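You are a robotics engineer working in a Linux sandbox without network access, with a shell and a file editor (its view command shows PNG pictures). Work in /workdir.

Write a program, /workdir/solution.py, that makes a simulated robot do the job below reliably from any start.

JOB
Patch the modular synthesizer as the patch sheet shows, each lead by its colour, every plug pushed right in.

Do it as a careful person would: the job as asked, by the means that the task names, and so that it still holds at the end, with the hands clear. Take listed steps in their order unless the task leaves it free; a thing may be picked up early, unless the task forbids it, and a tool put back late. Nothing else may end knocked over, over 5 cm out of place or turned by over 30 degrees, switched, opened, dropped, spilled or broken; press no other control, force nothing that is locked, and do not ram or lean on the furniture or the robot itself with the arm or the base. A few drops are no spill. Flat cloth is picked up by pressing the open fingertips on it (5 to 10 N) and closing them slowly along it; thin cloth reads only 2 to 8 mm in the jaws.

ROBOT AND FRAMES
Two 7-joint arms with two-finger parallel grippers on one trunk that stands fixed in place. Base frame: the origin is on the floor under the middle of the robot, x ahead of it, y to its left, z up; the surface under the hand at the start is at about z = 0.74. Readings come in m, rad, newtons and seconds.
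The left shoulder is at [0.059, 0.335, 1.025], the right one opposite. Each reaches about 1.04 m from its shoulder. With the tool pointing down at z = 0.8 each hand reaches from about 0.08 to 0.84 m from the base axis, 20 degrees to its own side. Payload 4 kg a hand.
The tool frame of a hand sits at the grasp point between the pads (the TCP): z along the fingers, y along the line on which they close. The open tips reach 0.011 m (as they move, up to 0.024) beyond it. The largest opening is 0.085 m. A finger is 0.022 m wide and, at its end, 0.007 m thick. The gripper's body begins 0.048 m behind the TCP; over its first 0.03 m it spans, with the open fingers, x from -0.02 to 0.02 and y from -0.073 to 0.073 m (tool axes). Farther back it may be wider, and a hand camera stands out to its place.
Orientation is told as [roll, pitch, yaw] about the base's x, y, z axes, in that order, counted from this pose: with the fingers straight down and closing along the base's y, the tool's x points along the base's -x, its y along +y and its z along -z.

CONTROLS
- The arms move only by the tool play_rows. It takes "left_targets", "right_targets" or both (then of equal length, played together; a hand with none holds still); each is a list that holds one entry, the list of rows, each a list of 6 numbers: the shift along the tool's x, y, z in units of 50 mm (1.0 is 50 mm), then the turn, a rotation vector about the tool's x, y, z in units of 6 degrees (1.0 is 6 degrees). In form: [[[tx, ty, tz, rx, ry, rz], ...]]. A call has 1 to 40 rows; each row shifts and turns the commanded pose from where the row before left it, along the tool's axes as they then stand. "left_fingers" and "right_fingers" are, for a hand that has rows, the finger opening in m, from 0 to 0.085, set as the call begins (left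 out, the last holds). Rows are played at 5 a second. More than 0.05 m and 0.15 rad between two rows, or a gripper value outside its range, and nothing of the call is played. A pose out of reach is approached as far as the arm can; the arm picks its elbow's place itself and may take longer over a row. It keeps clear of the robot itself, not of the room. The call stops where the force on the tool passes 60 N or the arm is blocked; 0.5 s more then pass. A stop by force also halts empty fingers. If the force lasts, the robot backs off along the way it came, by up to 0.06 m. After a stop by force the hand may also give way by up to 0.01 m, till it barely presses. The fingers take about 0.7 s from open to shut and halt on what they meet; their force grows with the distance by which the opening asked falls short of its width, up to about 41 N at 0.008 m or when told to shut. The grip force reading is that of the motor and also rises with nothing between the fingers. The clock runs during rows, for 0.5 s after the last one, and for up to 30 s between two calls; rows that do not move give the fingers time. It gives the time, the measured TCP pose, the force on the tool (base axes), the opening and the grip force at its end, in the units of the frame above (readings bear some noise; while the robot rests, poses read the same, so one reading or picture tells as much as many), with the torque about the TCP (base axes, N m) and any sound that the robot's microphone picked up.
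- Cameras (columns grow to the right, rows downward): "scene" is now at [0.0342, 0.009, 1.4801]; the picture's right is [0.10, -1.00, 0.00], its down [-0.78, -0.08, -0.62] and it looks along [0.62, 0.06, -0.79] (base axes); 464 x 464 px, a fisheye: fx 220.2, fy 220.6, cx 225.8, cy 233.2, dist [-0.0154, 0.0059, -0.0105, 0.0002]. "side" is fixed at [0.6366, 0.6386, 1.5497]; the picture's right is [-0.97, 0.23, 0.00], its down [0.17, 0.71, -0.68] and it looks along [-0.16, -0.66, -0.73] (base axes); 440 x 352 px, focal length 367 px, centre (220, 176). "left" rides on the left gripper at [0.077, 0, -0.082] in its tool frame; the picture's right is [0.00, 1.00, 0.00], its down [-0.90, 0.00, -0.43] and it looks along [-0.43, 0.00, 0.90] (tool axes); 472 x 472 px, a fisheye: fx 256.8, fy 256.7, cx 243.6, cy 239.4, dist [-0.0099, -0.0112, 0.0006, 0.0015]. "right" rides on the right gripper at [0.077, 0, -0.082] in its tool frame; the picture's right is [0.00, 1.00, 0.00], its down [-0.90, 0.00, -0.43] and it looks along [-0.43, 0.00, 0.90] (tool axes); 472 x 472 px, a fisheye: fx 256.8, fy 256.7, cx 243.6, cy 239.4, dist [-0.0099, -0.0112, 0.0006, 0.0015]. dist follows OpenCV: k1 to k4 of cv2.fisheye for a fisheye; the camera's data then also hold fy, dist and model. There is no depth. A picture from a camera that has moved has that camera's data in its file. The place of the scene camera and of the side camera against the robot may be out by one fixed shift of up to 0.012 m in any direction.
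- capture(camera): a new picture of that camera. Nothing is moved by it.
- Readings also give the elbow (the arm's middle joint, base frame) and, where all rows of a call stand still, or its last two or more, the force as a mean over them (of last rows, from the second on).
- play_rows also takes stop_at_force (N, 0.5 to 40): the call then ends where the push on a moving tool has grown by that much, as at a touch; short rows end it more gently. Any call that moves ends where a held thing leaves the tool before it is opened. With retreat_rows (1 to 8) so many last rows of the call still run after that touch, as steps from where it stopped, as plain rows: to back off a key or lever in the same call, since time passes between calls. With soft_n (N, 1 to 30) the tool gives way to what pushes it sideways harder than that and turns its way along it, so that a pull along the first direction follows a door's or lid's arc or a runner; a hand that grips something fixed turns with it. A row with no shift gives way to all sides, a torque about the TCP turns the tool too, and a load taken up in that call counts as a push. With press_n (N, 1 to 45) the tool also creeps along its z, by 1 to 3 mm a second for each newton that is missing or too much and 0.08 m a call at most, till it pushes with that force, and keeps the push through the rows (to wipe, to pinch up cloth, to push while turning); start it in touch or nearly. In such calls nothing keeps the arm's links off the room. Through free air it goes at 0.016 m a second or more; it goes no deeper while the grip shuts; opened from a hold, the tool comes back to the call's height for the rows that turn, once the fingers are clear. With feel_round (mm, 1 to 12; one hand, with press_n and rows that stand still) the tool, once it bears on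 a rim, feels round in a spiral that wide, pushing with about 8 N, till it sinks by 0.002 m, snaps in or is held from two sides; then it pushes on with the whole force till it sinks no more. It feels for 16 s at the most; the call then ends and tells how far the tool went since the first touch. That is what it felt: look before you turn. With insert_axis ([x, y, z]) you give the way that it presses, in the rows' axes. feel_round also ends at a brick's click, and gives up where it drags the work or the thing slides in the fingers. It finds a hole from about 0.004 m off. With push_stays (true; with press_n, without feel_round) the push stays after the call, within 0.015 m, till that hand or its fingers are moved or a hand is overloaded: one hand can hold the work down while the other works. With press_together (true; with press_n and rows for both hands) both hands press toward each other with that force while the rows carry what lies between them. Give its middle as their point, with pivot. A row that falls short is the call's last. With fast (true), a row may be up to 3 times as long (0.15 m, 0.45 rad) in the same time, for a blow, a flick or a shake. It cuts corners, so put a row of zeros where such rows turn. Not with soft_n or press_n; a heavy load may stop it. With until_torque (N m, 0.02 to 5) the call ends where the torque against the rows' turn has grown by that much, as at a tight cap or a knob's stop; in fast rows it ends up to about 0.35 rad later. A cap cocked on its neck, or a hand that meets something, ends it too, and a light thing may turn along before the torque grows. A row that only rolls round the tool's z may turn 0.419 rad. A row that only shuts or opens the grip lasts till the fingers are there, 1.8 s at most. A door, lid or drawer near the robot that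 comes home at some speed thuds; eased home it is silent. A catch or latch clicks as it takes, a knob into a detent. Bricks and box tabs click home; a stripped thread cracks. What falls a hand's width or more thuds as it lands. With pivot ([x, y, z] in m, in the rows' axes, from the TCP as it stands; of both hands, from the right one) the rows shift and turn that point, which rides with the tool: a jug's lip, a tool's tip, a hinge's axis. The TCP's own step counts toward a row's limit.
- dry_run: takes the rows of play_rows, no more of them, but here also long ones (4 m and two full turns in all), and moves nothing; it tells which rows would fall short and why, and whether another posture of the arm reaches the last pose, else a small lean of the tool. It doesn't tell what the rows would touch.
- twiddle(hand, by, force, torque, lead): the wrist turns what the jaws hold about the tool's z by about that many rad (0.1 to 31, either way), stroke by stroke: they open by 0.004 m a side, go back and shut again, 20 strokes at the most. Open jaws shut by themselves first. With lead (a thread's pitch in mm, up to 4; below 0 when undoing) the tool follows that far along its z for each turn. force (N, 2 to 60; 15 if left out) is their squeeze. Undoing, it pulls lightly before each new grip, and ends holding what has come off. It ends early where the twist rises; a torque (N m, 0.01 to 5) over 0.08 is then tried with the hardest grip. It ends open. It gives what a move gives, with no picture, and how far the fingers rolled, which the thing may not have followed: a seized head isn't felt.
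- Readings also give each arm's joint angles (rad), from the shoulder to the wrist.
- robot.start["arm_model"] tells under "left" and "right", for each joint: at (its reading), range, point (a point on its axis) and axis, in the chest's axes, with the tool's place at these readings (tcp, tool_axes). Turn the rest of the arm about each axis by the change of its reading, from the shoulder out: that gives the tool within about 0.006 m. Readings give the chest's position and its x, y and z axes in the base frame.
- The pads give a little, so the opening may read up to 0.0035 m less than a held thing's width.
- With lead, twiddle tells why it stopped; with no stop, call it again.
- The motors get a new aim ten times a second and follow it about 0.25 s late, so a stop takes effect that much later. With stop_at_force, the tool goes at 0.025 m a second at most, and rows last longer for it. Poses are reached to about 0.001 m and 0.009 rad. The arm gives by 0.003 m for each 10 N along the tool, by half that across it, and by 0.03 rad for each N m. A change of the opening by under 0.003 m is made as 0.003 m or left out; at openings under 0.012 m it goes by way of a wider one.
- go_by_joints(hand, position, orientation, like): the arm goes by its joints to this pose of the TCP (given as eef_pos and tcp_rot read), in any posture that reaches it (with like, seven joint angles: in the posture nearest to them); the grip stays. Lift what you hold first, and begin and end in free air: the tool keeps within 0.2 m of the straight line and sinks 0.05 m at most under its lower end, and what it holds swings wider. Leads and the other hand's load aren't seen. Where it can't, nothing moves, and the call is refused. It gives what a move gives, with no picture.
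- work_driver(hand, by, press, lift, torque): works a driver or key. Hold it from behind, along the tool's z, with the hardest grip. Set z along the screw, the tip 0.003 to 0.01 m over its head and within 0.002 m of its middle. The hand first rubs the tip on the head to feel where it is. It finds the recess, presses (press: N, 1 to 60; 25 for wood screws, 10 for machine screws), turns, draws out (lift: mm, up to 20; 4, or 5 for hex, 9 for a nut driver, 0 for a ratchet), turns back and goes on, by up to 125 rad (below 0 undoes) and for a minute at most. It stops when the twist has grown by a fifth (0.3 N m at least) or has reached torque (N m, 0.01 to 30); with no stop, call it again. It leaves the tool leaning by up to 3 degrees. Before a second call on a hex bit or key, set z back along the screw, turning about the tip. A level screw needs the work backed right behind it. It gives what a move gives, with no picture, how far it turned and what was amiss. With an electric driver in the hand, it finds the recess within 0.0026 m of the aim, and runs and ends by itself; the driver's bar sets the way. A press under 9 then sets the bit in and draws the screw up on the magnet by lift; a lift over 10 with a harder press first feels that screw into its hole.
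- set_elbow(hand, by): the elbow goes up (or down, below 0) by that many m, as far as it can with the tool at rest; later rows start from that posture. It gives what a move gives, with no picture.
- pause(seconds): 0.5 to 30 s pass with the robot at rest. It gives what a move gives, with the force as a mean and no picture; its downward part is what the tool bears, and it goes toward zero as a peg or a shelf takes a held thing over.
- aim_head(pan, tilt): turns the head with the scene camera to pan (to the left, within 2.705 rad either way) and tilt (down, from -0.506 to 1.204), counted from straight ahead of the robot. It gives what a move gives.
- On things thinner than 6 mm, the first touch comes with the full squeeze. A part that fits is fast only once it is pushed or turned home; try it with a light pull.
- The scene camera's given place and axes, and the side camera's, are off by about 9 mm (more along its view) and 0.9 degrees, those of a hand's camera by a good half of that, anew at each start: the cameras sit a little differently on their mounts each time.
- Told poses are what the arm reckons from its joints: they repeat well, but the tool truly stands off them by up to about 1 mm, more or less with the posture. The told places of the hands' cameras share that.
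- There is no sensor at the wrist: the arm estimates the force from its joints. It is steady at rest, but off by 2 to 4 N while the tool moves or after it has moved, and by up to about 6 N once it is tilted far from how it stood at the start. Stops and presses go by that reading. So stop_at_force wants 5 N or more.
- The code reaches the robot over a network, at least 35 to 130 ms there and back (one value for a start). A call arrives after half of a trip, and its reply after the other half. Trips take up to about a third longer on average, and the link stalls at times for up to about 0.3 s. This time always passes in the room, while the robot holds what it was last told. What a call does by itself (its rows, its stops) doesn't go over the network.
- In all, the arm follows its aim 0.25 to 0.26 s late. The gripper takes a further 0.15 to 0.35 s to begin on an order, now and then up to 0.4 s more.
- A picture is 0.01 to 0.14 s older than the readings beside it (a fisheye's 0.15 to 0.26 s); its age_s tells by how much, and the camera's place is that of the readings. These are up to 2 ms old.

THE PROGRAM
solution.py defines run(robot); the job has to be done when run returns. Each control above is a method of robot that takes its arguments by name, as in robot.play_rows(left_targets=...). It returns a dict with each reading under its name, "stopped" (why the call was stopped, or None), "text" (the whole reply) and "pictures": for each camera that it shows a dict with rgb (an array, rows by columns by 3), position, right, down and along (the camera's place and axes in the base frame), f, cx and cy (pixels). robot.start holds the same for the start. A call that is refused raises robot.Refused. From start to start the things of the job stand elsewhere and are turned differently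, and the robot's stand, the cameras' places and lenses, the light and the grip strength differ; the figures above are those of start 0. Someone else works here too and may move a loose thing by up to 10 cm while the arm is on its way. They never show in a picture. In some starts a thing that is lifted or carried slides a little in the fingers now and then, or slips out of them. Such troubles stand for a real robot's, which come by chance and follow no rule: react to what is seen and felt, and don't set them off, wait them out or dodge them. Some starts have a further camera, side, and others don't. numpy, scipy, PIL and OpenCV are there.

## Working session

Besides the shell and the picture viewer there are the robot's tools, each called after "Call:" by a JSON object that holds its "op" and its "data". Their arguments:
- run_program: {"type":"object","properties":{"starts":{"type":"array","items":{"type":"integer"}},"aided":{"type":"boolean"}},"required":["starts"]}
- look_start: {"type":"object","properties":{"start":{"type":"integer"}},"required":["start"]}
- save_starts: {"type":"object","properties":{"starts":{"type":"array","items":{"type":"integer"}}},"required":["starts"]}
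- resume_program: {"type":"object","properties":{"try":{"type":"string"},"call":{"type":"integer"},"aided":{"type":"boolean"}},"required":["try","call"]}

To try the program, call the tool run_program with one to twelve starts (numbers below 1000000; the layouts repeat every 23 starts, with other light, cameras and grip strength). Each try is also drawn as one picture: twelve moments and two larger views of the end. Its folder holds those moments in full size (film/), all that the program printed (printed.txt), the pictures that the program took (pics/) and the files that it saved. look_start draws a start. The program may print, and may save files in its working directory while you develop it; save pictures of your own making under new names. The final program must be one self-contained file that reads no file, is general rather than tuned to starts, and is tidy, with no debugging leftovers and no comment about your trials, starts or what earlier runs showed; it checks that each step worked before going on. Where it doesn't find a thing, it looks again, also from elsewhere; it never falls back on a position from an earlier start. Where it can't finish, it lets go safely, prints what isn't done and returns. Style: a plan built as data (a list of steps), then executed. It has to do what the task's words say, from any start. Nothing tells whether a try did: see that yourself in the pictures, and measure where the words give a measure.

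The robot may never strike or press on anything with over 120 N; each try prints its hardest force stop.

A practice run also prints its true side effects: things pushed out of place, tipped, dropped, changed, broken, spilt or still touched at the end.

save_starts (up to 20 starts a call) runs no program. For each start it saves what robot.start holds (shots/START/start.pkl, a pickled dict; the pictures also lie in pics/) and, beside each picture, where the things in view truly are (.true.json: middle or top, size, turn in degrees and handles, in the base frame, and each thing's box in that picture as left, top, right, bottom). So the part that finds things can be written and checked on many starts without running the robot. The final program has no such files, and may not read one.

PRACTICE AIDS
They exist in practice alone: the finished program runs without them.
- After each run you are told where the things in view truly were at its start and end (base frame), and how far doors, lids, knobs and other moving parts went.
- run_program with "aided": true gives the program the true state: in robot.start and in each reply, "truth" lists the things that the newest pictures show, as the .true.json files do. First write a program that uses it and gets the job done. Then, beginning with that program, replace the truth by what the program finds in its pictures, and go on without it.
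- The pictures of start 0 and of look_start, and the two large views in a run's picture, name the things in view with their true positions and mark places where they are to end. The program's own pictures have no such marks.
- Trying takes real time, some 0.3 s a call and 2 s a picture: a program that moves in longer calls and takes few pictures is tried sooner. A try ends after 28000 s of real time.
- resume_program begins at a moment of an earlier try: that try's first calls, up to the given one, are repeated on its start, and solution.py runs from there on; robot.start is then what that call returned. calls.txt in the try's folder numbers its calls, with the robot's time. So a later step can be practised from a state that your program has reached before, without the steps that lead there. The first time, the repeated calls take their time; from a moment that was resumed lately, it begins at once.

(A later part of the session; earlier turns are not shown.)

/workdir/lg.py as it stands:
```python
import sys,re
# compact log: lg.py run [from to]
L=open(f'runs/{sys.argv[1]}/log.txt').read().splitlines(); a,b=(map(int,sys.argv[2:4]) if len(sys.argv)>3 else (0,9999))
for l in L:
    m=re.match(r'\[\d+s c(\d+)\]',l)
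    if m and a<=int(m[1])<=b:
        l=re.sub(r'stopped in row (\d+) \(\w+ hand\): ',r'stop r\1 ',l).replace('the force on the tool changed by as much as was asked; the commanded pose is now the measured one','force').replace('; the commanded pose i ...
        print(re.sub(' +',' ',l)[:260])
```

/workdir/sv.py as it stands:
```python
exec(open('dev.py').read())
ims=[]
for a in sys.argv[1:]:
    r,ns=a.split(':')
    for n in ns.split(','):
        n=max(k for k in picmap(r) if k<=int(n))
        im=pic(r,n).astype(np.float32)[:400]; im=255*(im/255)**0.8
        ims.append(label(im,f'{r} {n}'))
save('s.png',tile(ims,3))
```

View /workdir/v/s.png

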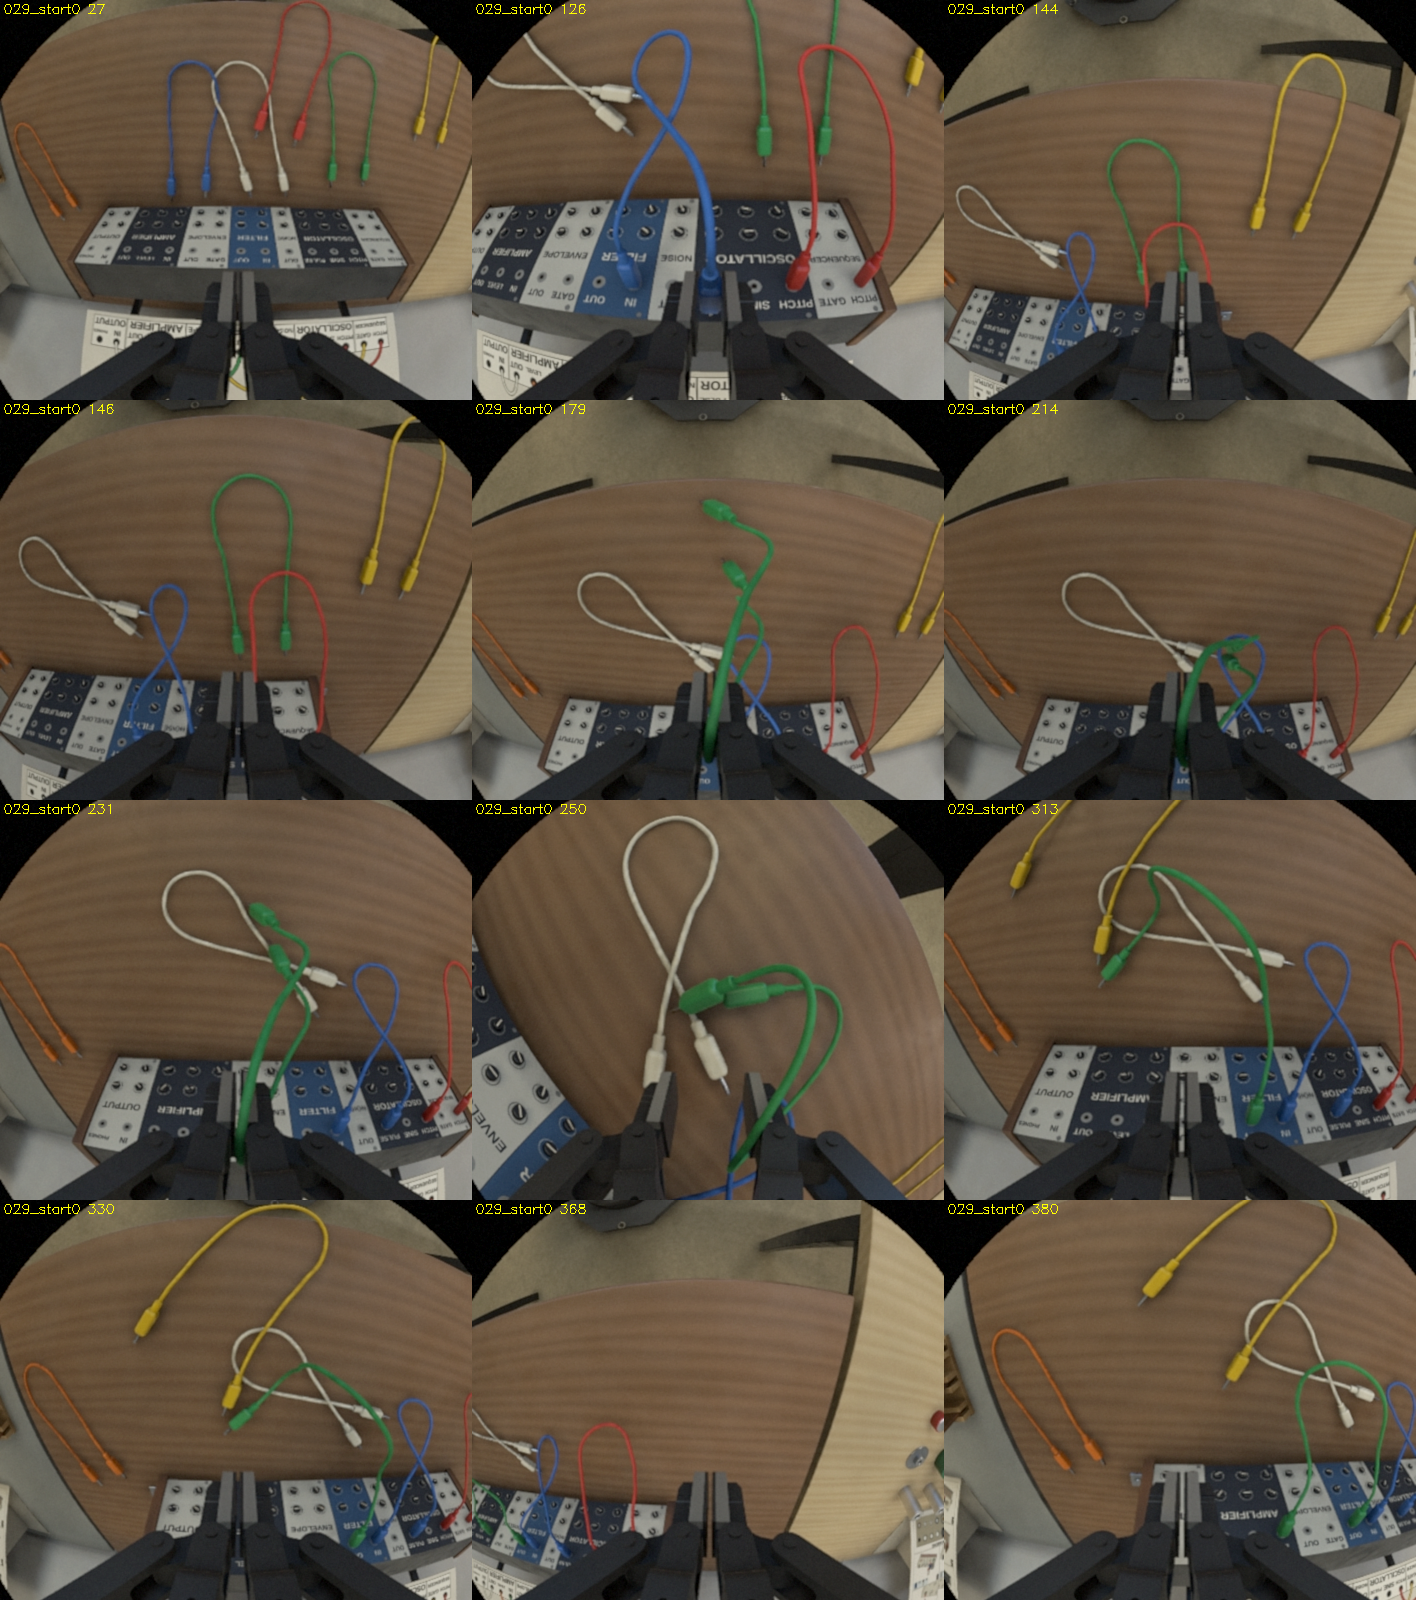

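```bash
cd /workdir && python lg.py 029_start13 0 505 | grep -E '>>|calib|pinch|reach|pick |gripped|settled|share|way ' | cut -c1-190 | head -100; python sv.py 029_start13:38,123,140,212,218,235,241,282,314,383,405,495
```

```text
[29s c4] calib [0.6976 0.0195 0.74 ] -0.02 [-2.6603 -2.9246 2.1098] [0.1837 0.0461 0.1366] [15] 0.0 real 17
[40s c12] calib [0.7007 0.0202 0.7405] 0.1 [-2.9618 -3.0267 4.1788] [-0.3299 0.2638 0.0526] [15, 10, 12, 8, 13] 0.061 real 29
[48s c15] calib [0.7122 0.0103 0.74 ] 2.05 [ 0.3871 5.8309 -0.9541] [-0.1019 0.0108 -0.003 ] [1] 0.0 real 35
[59s c23] calib [0.7044 0.0229 0.7403] 1.5 [-1.0981 4.2737 -5.8819] [-0.199 0.6253 -1.0191] [0, 9, 6, 0, 15] 0.081 real 46
[62s c25] calib [0.7217 0.0102 0.74 ] -1.31 [ 0.9631 5.9523 -0.9551] [-0.1018 0.0263 -0.0074] [1] 0.0 real 48
[72s c33] calib [0.7105 0.0101 0.74 ] 2.25 [ 0.9631 5.9523 -0.9551] [-0.1018 0.0263 -0.0074] [1, 0, 0, 0, 0] 0.0 real 58
[93s c44] settled (-112.8,19.9,6.0) y-17.0 p0.0 crossed
[93s c44] settled (-95.3,59.5,6.0) y-15.7 p0.0 crowded crossed
[100s c48] pick right red lean 28.0 cost 0.6 q [ 0.8 0.9 -0.1 1.4 -2.3 -0.8 -1.8]
[104s c50] gripped 0.0122 tool err [ 0.1 -0.4 0.5]
[106s c51] way red jack 2 y 0.15 lift [-0.1 0.23] cost 3.1
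[134s c57] share red 1.0 TRUE (-90.5,244.8,7.0) y28 t0 | (-49.0,149.9,139.0) y-0 t0
[153s c72] settled (-87.1,241.8,6.0) y38.0 p-0.0 crowded crossed
[166s c76] pick right red lean 42.0 cost 2.8 q [ 0.9 1. -0. 1.3 -1.8 -0.2 -1.5]
[171s c78] gripped 0.0166 tool err [0.4 0.1 0.5]
[176s c81] share red 1.0 TRUE (-47.9,210.0,140.0) y-3 t0 | (-13.0,149.8,108.0) y-0 t0
[201s c98] settled (-32.3,-129.4,6.0) y-17.6 p0.0 
[201s c98] settled (-48.7,-180.7,6.0) y-18.2 p0.0 
[207s c102] pick right blue lean 22.0 cost 0.1 q [ 0.3 0.8 -0.2 1.6 -2.4 -0.5 -1.4]
[211s c104] gripped 0.0122 tool err [-0.1 0.1 -0.5]
[213s c105] way blue jack 6 y 0.03 lift [-0.1 -0.08] cost 3.0
[241s c111] share blue 1.0 TRUE (-87.1,-51.0,6.0) y-25 t0 | (-49.2,29.9,142.0) y-0 t-1
[260s c125] settled (-86.8,-56.6,6.0) y-81.7 p0.0 crossed
[271s c129] pick right blue lean 22.0 cost 2.0 q [ 0.6 1.1 -0.1 1. -2.6 -1.2 -2. ]
[273s c130] >> the fingers met something beside the blue plug
[285s c140] settled (-89.0,-57.7,6.0) y-89.0 p0.0 crossed
[296s c144] pick right blue lean 22.0 cost 3.9 q [ 0.7 1. -0.1 1.2 -2.6 -1. -1.9]
[303s c147] >> the fingers closed to 0.0 mm, not on the blue plug
[315s c157] settled (-76.6,-57.8,6.0) y-82.3 p0.0 crowded crossed
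[327s c161] pick right blue lean 22.0 cost 4.8 q [ 0.6 1. -0.1 1.2 -2.6 -1. -1.8]
[334s c164] >> the fingers closed to 0.0 mm, not on the blue plug
[338s c166] >> lay anew blue
[342s c169] pick right blue lean 22.0 cost 0.0 q [ 0.5 0.9 -0.3 1. -2.5 -1. -1. ]
[346s c171] gripped 0.0122 tool err [ 0.2 -0.1 0.2]
[348s c172] way blue jack 6 y 0.03 lift [-0.1 -0.11] cost 3.0
[380s c179] share blue 1.0 TRUE (-106.2,-76.9,6.0) y-58 t0 | (-48.2,29.9,140.0) y-0 t0
[398s c192] settled (-104.8,-76.2,6.0) y-75.4 p0.0 crossed
[405s c196] pick right blue lean 22.0 cost 0.9 q [ 0.6 1.1 -0.2 1. -2.6 -1.3 -2.2]
[409s c198] gripped 0.0122 tool err [ 0. -0.2 -0.3]
[414s c201] share blue 1.0 TRUE (-48.1,89.9,142.0) y0 t0 | (-13.2,29.8,108.0) y-0 t0
[431s c214] settled (-34.4,253.9,10.4) y-19.2 p-19.6 crowded 
[431s c214] settled (-23.4,308.3,6.0) y-18.7 p0.0 crowded 
[431s c214] >> tow yellow
[438s c220] pinch (-186.0,327.4,1.6) y30.0 p-0.0 -2.17 49
[454s c225] >> the fingers missed the yellow lead
[469s c237] settled (-37.8,2.7,9.2) y-29.7 p15.4 crossed
[469s c237] settled (-68.7,176.9,12.3) y-4.3 p22.3 crowded crossed
[469s c237] >> tow yellow
[485s c240] >> the right hand did not get where it was sent: stop r4 the held thing left the tool
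[509s c258] settled (-132.2,120.1,6.0) y75.8 p-0.0 crowded crossed
[509s c258] settled (-143.0,107.9,7.0) y46.1 p-5.2 crowded crossed
[509s c258] >> tow yellow
[520s c264] pinch (-183.0,-47.9,1.6) y-45.0 p-0.0 -3.11 24
[581s c286] settled (-124.7,-98.0,6.0) y20.8 p-0.0 
[581s c286] settled (-163.1,-115.0,6.0) y-3.5 p0.0 crowded 
[594s c290] pick right yellow lean 22.0 cost 0.4 q [ 0.1 0.8 -0.5 1.9 -1.9 -0.4 -1.2]
[598s c292] gripped 0.0122 tool err [ 0.7 0.2 -0.2]
[600s c293] way yellow jack 8 y -0.03 direct [-0.1531 -0.115 ] cost 1.7
[602s c295] share yellow 1.0 TRUE (-48.3,-30.1,143.0) y0 t7 | (-123.5,-89.2,6.0) y-162 t0
[622s c310] settled (-113.9,-93.5,8.3) y-103.0 p12.2 crossed
[636s c314] pick right yellow lean 34.0 cost 3.7 q [ 0.5 1.1 -0.3 1. -2.6 -1.3 -2.4]
[641s c316] gripped 0.0122 tool err [0.7 0.4 0.2]
[647s c319] share yellow 0.5 TRUE (-13.3,-30.2,108.0) y0 t0 | (-46.9,178.9,136.0) y0 t-12
[662s c326] play press {'right hand out of reach, approached as far as the arm can': 'row 11 (row 11: joint 4 at its end (1 is at the shoulder); short by 0.001 m and 0.017 rad)'} (-9.9,180.4
[667s c328] >> the yellow plug does not go into its jack
[689s c341] settled (-141.0,-14.4,8.0) y-167.6 p10.2 crowded crossed
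[689s c341] >> lay anew yellow
[700s c344] pick right yellow lean 22.0 cost 0.0 q [ 0.3 0.9 -0.5 1.2 -2.3 -0.9 -1.1]
[704s c346] gripped 0.0122 tool err [ 0.5 -0.2 -0.4]
[706s c347] way yellow jack 8 y -0.03 lift [-0.1 -0.14] cost 3.0
[738s c354] share yellow 1.0 TRUE (-49.3,-29.1,140.0) y0 t0 | (-151.9,-90.2,8.0) y114 t0
[770s c375] settled (-152.8,-91.4,6.0) y111.9 p-0.0 
[788s c380] pick right yellow lean 34.0 cost 6.5 q [-0.4 1.1 -1. 1.9 -2.1 -0.3 0.2]
[792s c382] gripped 0.0122 tool err [ 0.7 -0.1 0.4]
[798s c385] share yellow 0.75 TRUE (-13.3,-30.2,108.0) y0 t0 | (-60.9,180.9,141.0) y0 t-3
[814s c392] play press {'right hand out of reach, approached as far as the arm can': 'row 11 (row 11: joint 4 at its end (1 is at the shoulder); short by 0.001 m and 0.035 rad)'} (-10.0,180.
[819s c394] >> the yellow plug does not go into its jack
[842s c407] settled (-157.9,-93.5,6.0) y72.0 p-0.0 crossed
[856s c411] pick right yellow lean 34.0 cost 4.8 q [ 1.1 1.3 1.4 2.1 -2. 1.6 -1.2]
[862s c413] gripped 0.0166 tool err [0.4 0.2 0.9]
[868s c415] play {'right hand out of reach, approached as far as the arm can': 'row 14 (row 14: joint 7 at its end (1 is at the shoulder); short by 0.022 m and 0.052 rad)'} (-79.2,116.9,137.
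[868s c416] play {'right hand out of reach, approached as far as the arm can': 'row 1 (row 1: joint 7 at its end (1 is at the shoulder); short by 0.008 m and 0.017 rad)'} (-79.5,118.5,137.6)
[868s c416] >> the right hand did not get where it was sent: out of reach
[895s c425] >> lay anew yellow
[901s c428] pick right yellow lean 22.0 cost 0.0 q [ 0.3 0.9 -0.5 1.2 -2.3 -0.9 -1. ]
[905s c430] gripped 0.0122 tool err [ 0.2 -0. 0.1]
[907s c431] way yellow jack 8 y -0.03 lift [-0.1 -0.17] cost 3.0
[939s c438] share yellow 1.0 TRUE (-50.3,-29.1,140.0) y0 t0 | (-103.6,-98.4,8.0) y74 t0
[968s c458] settled (-104.9,-96.6,6.0) y75.6 p-0.0 crossed
[984s c463] pick right yellow lean 34.0 cost 2.2 q [-0.4 1.2 -1.1 1.7 -2.2 -0.6 0.4]
[987s c465] gripped 0.0163 tool err [ 0.1 -0.5 0.2]
[994s c468] share yellow 1.0 TRUE (-13.3,-30.2,108.0) y0 t0 | (-55.9,179.9,138.0) y-0 t0
[1010s c476] play press {'right hand out of reach, approached as far as the arm can': 'row 11 (row 11: joint 4 at its end (1 is at the shoulder); short by 0.001 m and 0.017 rad)'} (-9.4,180.
[1016s c478] >> the yellow plug does not go into its jack
[1040s c491] settled (-115.0,-120.6,7.6) y102.0 p8.2 crossed
[1052s c495] pick right yellow lean 34.0 cost 5.8 q [ 0.9 1.3 1.4 1.8 -1.8 1.5 -1.2]
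[1058s c497] gripped 0.0122 tool err [ 0.3 -0.3 0.1]
[1063s c499] play {'right hand out of reach, approached as far as the arm can': 'row 14 (row 14: joint 7 at its end (1 is at the shoulder); short by 0.016 m and 0.052 rad)'} (-66.5,121.5,139
[1064s c500] play {'right hand out of reach, approached as far as the arm can': 'row 1 (row 1: joint 7 at its end (1 is at the shoulder); short by 0.009 m and 0.035 rad)'} (-66.8,121.4,139.9
[1064s c500] >> the right hand did not get where it was sent: out of reach
```

View /workdir/v/s.png

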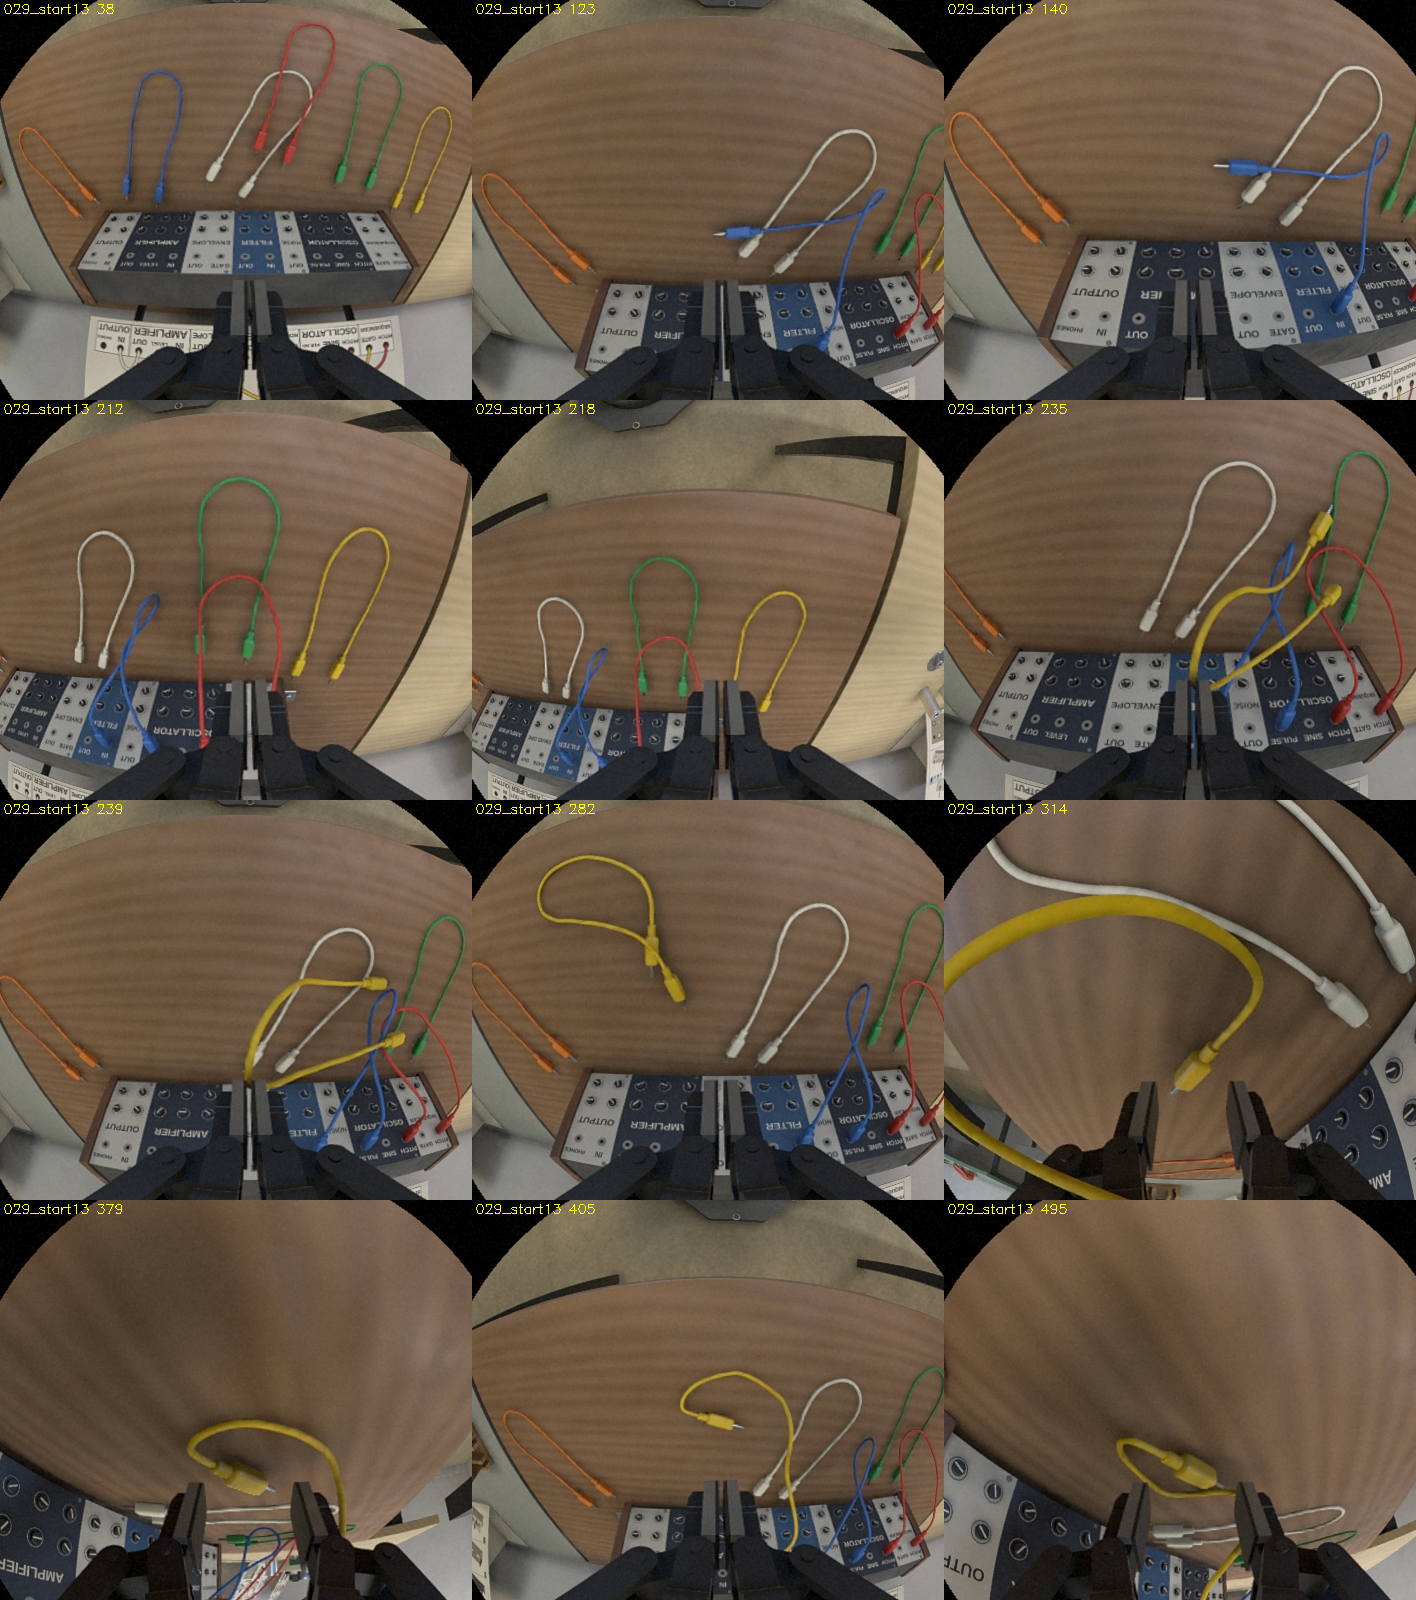

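```bash
cd /workdir; wc -l src/*.py; cat src/a_head.py src/b_panel.py
```

```text
  178 src/a_head.py
   89 src/b_panel.py
   32 src/c_sheet.py
  252 src/d_plugs.py
  243 src/e_hand.py
  195 src/f_plan.py
  486 src/g_job.py
   84 src/z_debug.py
 1559 total
"""Patch a modular synthesizer as its patch sheet shows."""
from collections import Counter
from dataclasses import dataclass
from functools import cache
from itertools import combinations, permutations, product

import cv2
import numpy as np
from scipy.optimize import least_squares
from scipy.spatial.transform import Rotation

HANDS = ("left", "right")
COLOURS = ("red", "yellow", "blue", "green", "orange", "white")

# Lengths are in m and angles in degrees.  The bench frame has its origin on the
# table under the middle jack, x into the panel, y to the left and z up.
TABLE_Z = 0.74
JACK_PITCH, JACK_Z, JACK_NUT = 0.030, 0.108, 0.0015
PANEL_FACES = "LLDDDLBBLLDDDLL"     # face behind each jack: light, dark or blue
JACKS = len(PANEL_FACES)
PANEL_HALF, PANEL_TOP, CASE_DEPTH = 0.235, 0.140, 0.08
SHEET_FOOT, SHEET_UP = np.array([0.09, 0.0, 0.15]), np.array([0.362, 0.0, 0.932])

# A plug, from the middle of its square body: the body's front, the pin's tip and the end of the tail.
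PLUG_HALF, BODY_HALF, PIN_TIP, TAIL = 0.006, 0.013, 0.028, 0.023
CABLE = 0.0016                      # the radius of a lead's cable

# The leads' colours as log ratios of red and of blue to green.
TINTS = {"red": (1.35, -0.1), "yellow": (0.2, -1.45), "blue": (-0.55, 0.6),
         "green": (-0.9, -0.68), "orange": (0.78, -1.2)}
WHITE_TINT = (0.03, -0.14)
HUES = {"orange": 0.38, "yellow": 0.8}          # green between blue (0) and red (1), which a highlight leaves as it is
GROUND_TINTS = ((0.28, -0.33), (-0.05, 0.1))    # the table and the dark faces

FINGER_TIP = 0.0235                 # how far the nearly shut fingers reach past the TCP
PAD_MARK = np.array([0.011, 0.0, -0.0145])     # where the camera sees the shut pads begin, in the tool frame
SHOULDER, WRIST, REACH = np.array([0.059, 0.335, 1.025]), 0.309, 0.705
REST_JOINTS = np.array([-0.52, 0.32, -0.7, 1.57, -2.89, -1.13, -0.2])
GRASP_OPENING = 0.025
SHUT = 0.002                        # an opening that squeezes a plug hard, but a cable only lightly
GIVE = 0.0004                       # how far the arm gives for each newton that it pushes
HOVER_Z, CARRY_Z = 0.168, 0.14      # the TCP and a carried plug clear the patched leads at these heights
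HANG_X, HANG_Z = 0.075, 0.39        # a plug held this high lets the other hang free, so far behind it
TOP_Z = 0.5                         # held this high, the hanging plug passes over the patched leads
BEND = np.array([0.05, 0.0, 0.02])  # where the cable of a held plug turns down, in the tool frame
TAP_FORCE, PUSH_FORCE, PULL_FORCE = 17, 22, 12      # in N
# Where the pin is tried, in mm to the left and up from where the jack should be.
TAPS = ((0, 0), (0, -3), (0, 3), (0, -6), (0, 6), (2.5, -1.5), (-2.5, -1.5), (2.5, 1.5), (-2.5, 1.5))
ATTEMPTS, ROUNDS = 8, 5             # for one step, and for the whole plan
PATIENCE = 3                        # failures with a plug before its lead is laid down anew


# ---------------------------------------------------------------- geometry

def turn(axis, degrees):
    return Rotation.from_euler(axis, degrees, degrees=True).as_matrix()


FINGERS_DOWN = np.diag([-1.0, 1.0, -1.0])


def tool_axes(tilt, yaw=0.0):
    """Tool axes with the fingers leaning forward by tilt and heading along yaw."""
    return turn("z", yaw) @ turn("y", -tilt) @ FINGERS_DOWN


def heading(yaw):
    return turn("z", yaw)[:, 0]


def yaw_of(vector):
    return np.degrees(np.arctan2(vector[1], vector[0]))


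def pitch_of(pose):
    return -np.degrees(np.arcsin(np.clip(pose.R[2, 0], -1, 1)))


def unit(vectors):
    return vectors / (np.linalg.norm(vectors, axis=-1, keepdims=True) + 1e-12)


def jack_y(jack):
    return ((JACKS - 1) / 2 - jack) * JACK_PITCH


def jack_place(jack):
    return np.array([0.0, jack_y(jack), JACK_Z])


@dataclass
class Pose:
    p: np.ndarray
    R: np.ndarray

    def __matmul__(self, other):
        return Pose(self.p + self.R @ other.p, self.R @ other.R)

    def __call__(self, points):
        return np.asarray(points) @ self.R.T + self.p

    def inverse(self):
        return Pose(-self.R.T @ self.p, self.R.T)

    def shifted(self, by):
        return Pose(self.p + np.asarray(by, float), self.R)


def pose_from(values):
    """Pose from a shift and a rotation vector."""
    return Pose(np.array(values[:3], float), Rotation.from_rotvec(values[3:6]).as_matrix())


def bench_pose(x, y, z, yaw):
    return Pose(np.array([x, y, z], float), turn("z", yaw))


@dataclass
class View:
    """A picture with its lens and its camera's pose (axes: right, down, along)."""
    rgb: np.ndarray
    lens: dict
    pose: Pose

    @classmethod
    def of(cls, picture):
        u, _, vt = np.linalg.svd(np.array([picture[k] for k in ("right", "down", "along")], float).T)
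        lens = {"f": np.array([picture["f"], picture.get("fy", picture["f"])]),
                "c": np.array([picture["cx"], picture["cy"]]), "dist": picture.get("dist")}
        return cls(np.asarray(picture["rgb"], np.float32), lens,
                   Pose(np.array(picture["position"], float), u @ vt))

    def placed(self, pose):
        return View(self.rgb, self.lens, pose)

    def _stretch(self, angle):
        return np.polyval([*self.lens["dist"][::-1], 1.0], angle * angle)

    def project(self, points):
        q = (np.asarray(points) - self.pose.p) @ self.pose.R
        if self.lens["dist"] is None:
            scale = 1 / np.maximum(q[..., 2], 1e-6)
        else:
            radius = np.hypot(q[..., 0], q[..., 1]) + 1e-12
            angle = np.arctan2(radius, q[..., 2])
            scale = angle * self._stretch(np.minimum(angle, 1.3)) / radius
        return q[..., :2] * scale[..., None] * self.lens["f"] + self.lens["c"]

    def rays(self, pixels):
        xy = (np.asarray(pixels, float) - self.lens["c"]) / self.lens["f"]
        radius = np.linalg.norm(xy, axis=-1, keepdims=True) + 1e-12
        angle = np.arctan(radius)
        if self.lens["dist"] is not None:
            for _ in range(6):
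                angle = radius / self._stretch(np.minimum(angle, 1.3))
        return np.concatenate([xy / radius * np.sin(angle), np.cos(angle)], -1) @ self.pose.R.T

    def at_height(self, pixels, z):
        rays = self.rays(pixels)
        return self.pose.p + rays * ((z - self.pose.p[2]) / np.minimum(rays[..., 2:], -1e-6))

    def sample(self, points, image=None):
        """The picture's values at a two-dimensional array of points."""
        pixels = self.project(points).astype(np.float32)
        return cv2.remap(self.rgb if image is None else image, pixels[..., 0], pixels[..., 1], cv2.INTER_LINEAR)


def patch_of_points(middle, right, down, half_width, half_height, step):
    """A grid of points in a plane, laid out like a picture."""
    nu, nv = round(half_width / step), round(half_height / step)
    u, v = np.meshgrid(np.arange(-nu, nu + 1) * step, np.arange(-nv, nv + 1) * step)
    return np.asarray(middle) + u[..., None] * np.asarray(right) + v[..., None] * np.asarray(down)


def correlation(samples, pattern):
    samples, pattern = samples - samples.mean(-1, keepdims=True), pattern - pattern.mean()
    return samples @ pattern / (np.linalg.norm(samples, axis=-1) * np.linalg.norm(pattern) + 1e-6)


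# ---------------------------------------------------------------- finding the panel

def find_panel(view):
    """The bench's rough pose from the panel's light, dark and blue faces, and a score up to 1."""
    red, green, blue = np.moveaxis(cv2.GaussianBlur(view.rgb, (0, 0), 0.8) + 8, -1, 0)
    blueness = np.log(blue / red)
    count, _, stats, middles = cv2.connectedComponentsWithStats(
        ((blueness > 0.45) & (blue > 35) & (blue > green)).astype(np.uint8))
    blobs = sorted(range(1, count), key=lambda k: -stats[k, cv2.CC_STAT_AREA])[:8]
    faces = np.repeat(list(PANEL_FACES), 6)
    marks = np.array([[0, jack_y(j) + dy, z] for j in range(JACKS)
                      for dy in (-0.009, 0.009) for z in (0.025, 0.070, 0.120)])
    blue_middle = marks[faces == "B"].mean(0)

    def best_of(xs, ys, yaws, anchor):
        found = []
        for yaw in yaws:
            places = np.array([[x, y, TABLE_Z] for x in xs for y in ys]) - turn("z", yaw) @ anchor
            points = places[:, None] + marks @ turn("z", yaw).T
            score = (0.7 * correlation(view.sample(points, np.log(red)), 1.0 * (faces == "L"))
                     + 0.3 * correlation(view.sample(points, blueness), 1.0 * (faces == "B")))
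            found.append((score.max(), *places[score.argmax(), :2], yaw))
        return max(found)

    best, wide, fine = (0.0, 0.7, 0.0, 0.0), np.arange(-0.04, 0.041, 0.008), np.arange(-0.016, 0.017, 0.002)
    for k in blobs:
        x, y, _ = view.at_height(middles[k], TABLE_Z + blue_middle[2])
        if 0.35 < np.hypot(x, y) < 1.2:
            best = max(best, best_of(x + wide, y + wide, np.arange(-75, 76, 3.0), blue_middle * [1, 1, 0]))
    score, x, y, yaw = best_of(best[1] + fine, best[2] + fine, best[3] + np.arange(-4, 4.1, 0.5), np.zeros(3))
    return bench_pose(x, y, TABLE_Z, yaw), score


def spot_jacks(view, reach, least=0.85):
    """The pixel of each jack seen within reach of where the view (in the bench frame) expects it."""
    step, size = 0.0004, 20
    radius = np.hypot(*np.mgrid[-size:size + 1, -size:size + 1]) * step
    red, found = np.ascontiguousarray(view.rgb[..., 0]), {}
    for jack, face in enumerate(PANEL_FACES):
        sight = jack_place(jack) - view.pose.p
        if sight[0] < 0.45 * np.linalg.norm(sight):
            continue
        look = np.select([radius < 0.002, radius < 0.0055], [0.1, 0.6], 1.0 if face == "L" else 0.2)
        blur = max(1.5, 0.8 * np.linalg.norm(sight) / view.lens["f"][0] / step)
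        half = reach + size * step
        points = patch_of_points(jack_place(jack), (0, -1, 0), (0, 0, -1), half, half, step)
        match = cv2.matchTemplate(view.sample(points, red), cv2.GaussianBlur(look.astype(np.float32), (0, 0), blur),
                                  cv2.TM_CCOEFF_NORMED)
        row, col = np.unravel_index(match.argmax(), match.shape)
        if match[row, col] > least and 0 < min(row, col) and max(row, col) < len(match) - 1:
            down, right = ((a - c) / (2 * (a - 2 * b + c)) for a, b, c in
                           (match[row - 1:row + 2, col], match[row, col - 1:col + 2]))
            found[jack] = view.project(points[row + size, col + size] - np.array([0, right, down]) * step)
    return found


def spot_pads(view):
    """The pixel of the mark at the root of the shut pads, if it shows in this view (in the tool frame), as a list."""
    step = 0.0002
    y, z = np.moveaxis(patch_of_points((0, 0.009), (1, 0), (0, -1), 0.009, 0.013, step), -1, 0)
    look = cv2.GaussianBlur(((np.abs(y) > 0.0005) & (np.abs(y) < 0.0055) & (z > 0)).astype(np.float32), (0, 0), 2)
    points = patch_of_points(PAD_MARK + [0, 0, 0.009], (0, 1, 0), (0, 0, -1), 0.019, 0.025, step)
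    match = cv2.matchTemplate(view.sample(points).min(-1), look, cv2.TM_CCOEFF_NORMED)
    row, col = np.unravel_index(match.argmax(), match.shape)
    mark = view.project(points[row + len(look) // 2, col + look.shape[1] // 2] - [0, 0, 0.009])
    return [mark] if match[row, col] > 0.75 else []


def calibrate(views, pads, bench, mount):
    """Fit the bench's pose and the camera's seat on its mount to the jacks in views (base frame) and the pads."""
    def unpack(x):
        return bench_pose(*x[:3] / 1000, x[3]), pose_from([*x[4:7] / 1000, *np.radians(x[7:])])

    def misses(x, seen):
        bench, mount = unpack(x)
        return np.concatenate([view.placed(view.pose @ mount).project(bench(jack_place(jack))) - pixel
                               for view, jacks in zip(views, seen) for jack, pixel in jacks.items()]
                              + [x[4:7] / 15, x[7:] / 2] + [[(x[2] - 1000 * TABLE_Z) / 2]] * 12
                              + [(pads.placed(pads.pose @ mount).project(PAD_MARK) - mark) / 2 for mark in marks] * 30)

    marks = spot_pads(pads)
    x = np.r_[1000 * bench.p, yaw_of(bench.R[:, 0]), 1000 * mount.p, Rotation.from_matrix(mount.R).as_rotvec(True)]
    for reach in (0.012, 0.006, 0.003):
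        seen = [spot_jacks(view.placed(bench.inverse() @ view.pose @ mount), reach) for view in views]
        fit = least_squares(misses, x, args=(seen,), loss="cauchy", f_scale=reach * 150)
        x = fit.x
        bench, mount = unpack(x)
    return bench, mount, [len(jacks) for jacks in seen], np.median(np.abs(fit.fun))
```

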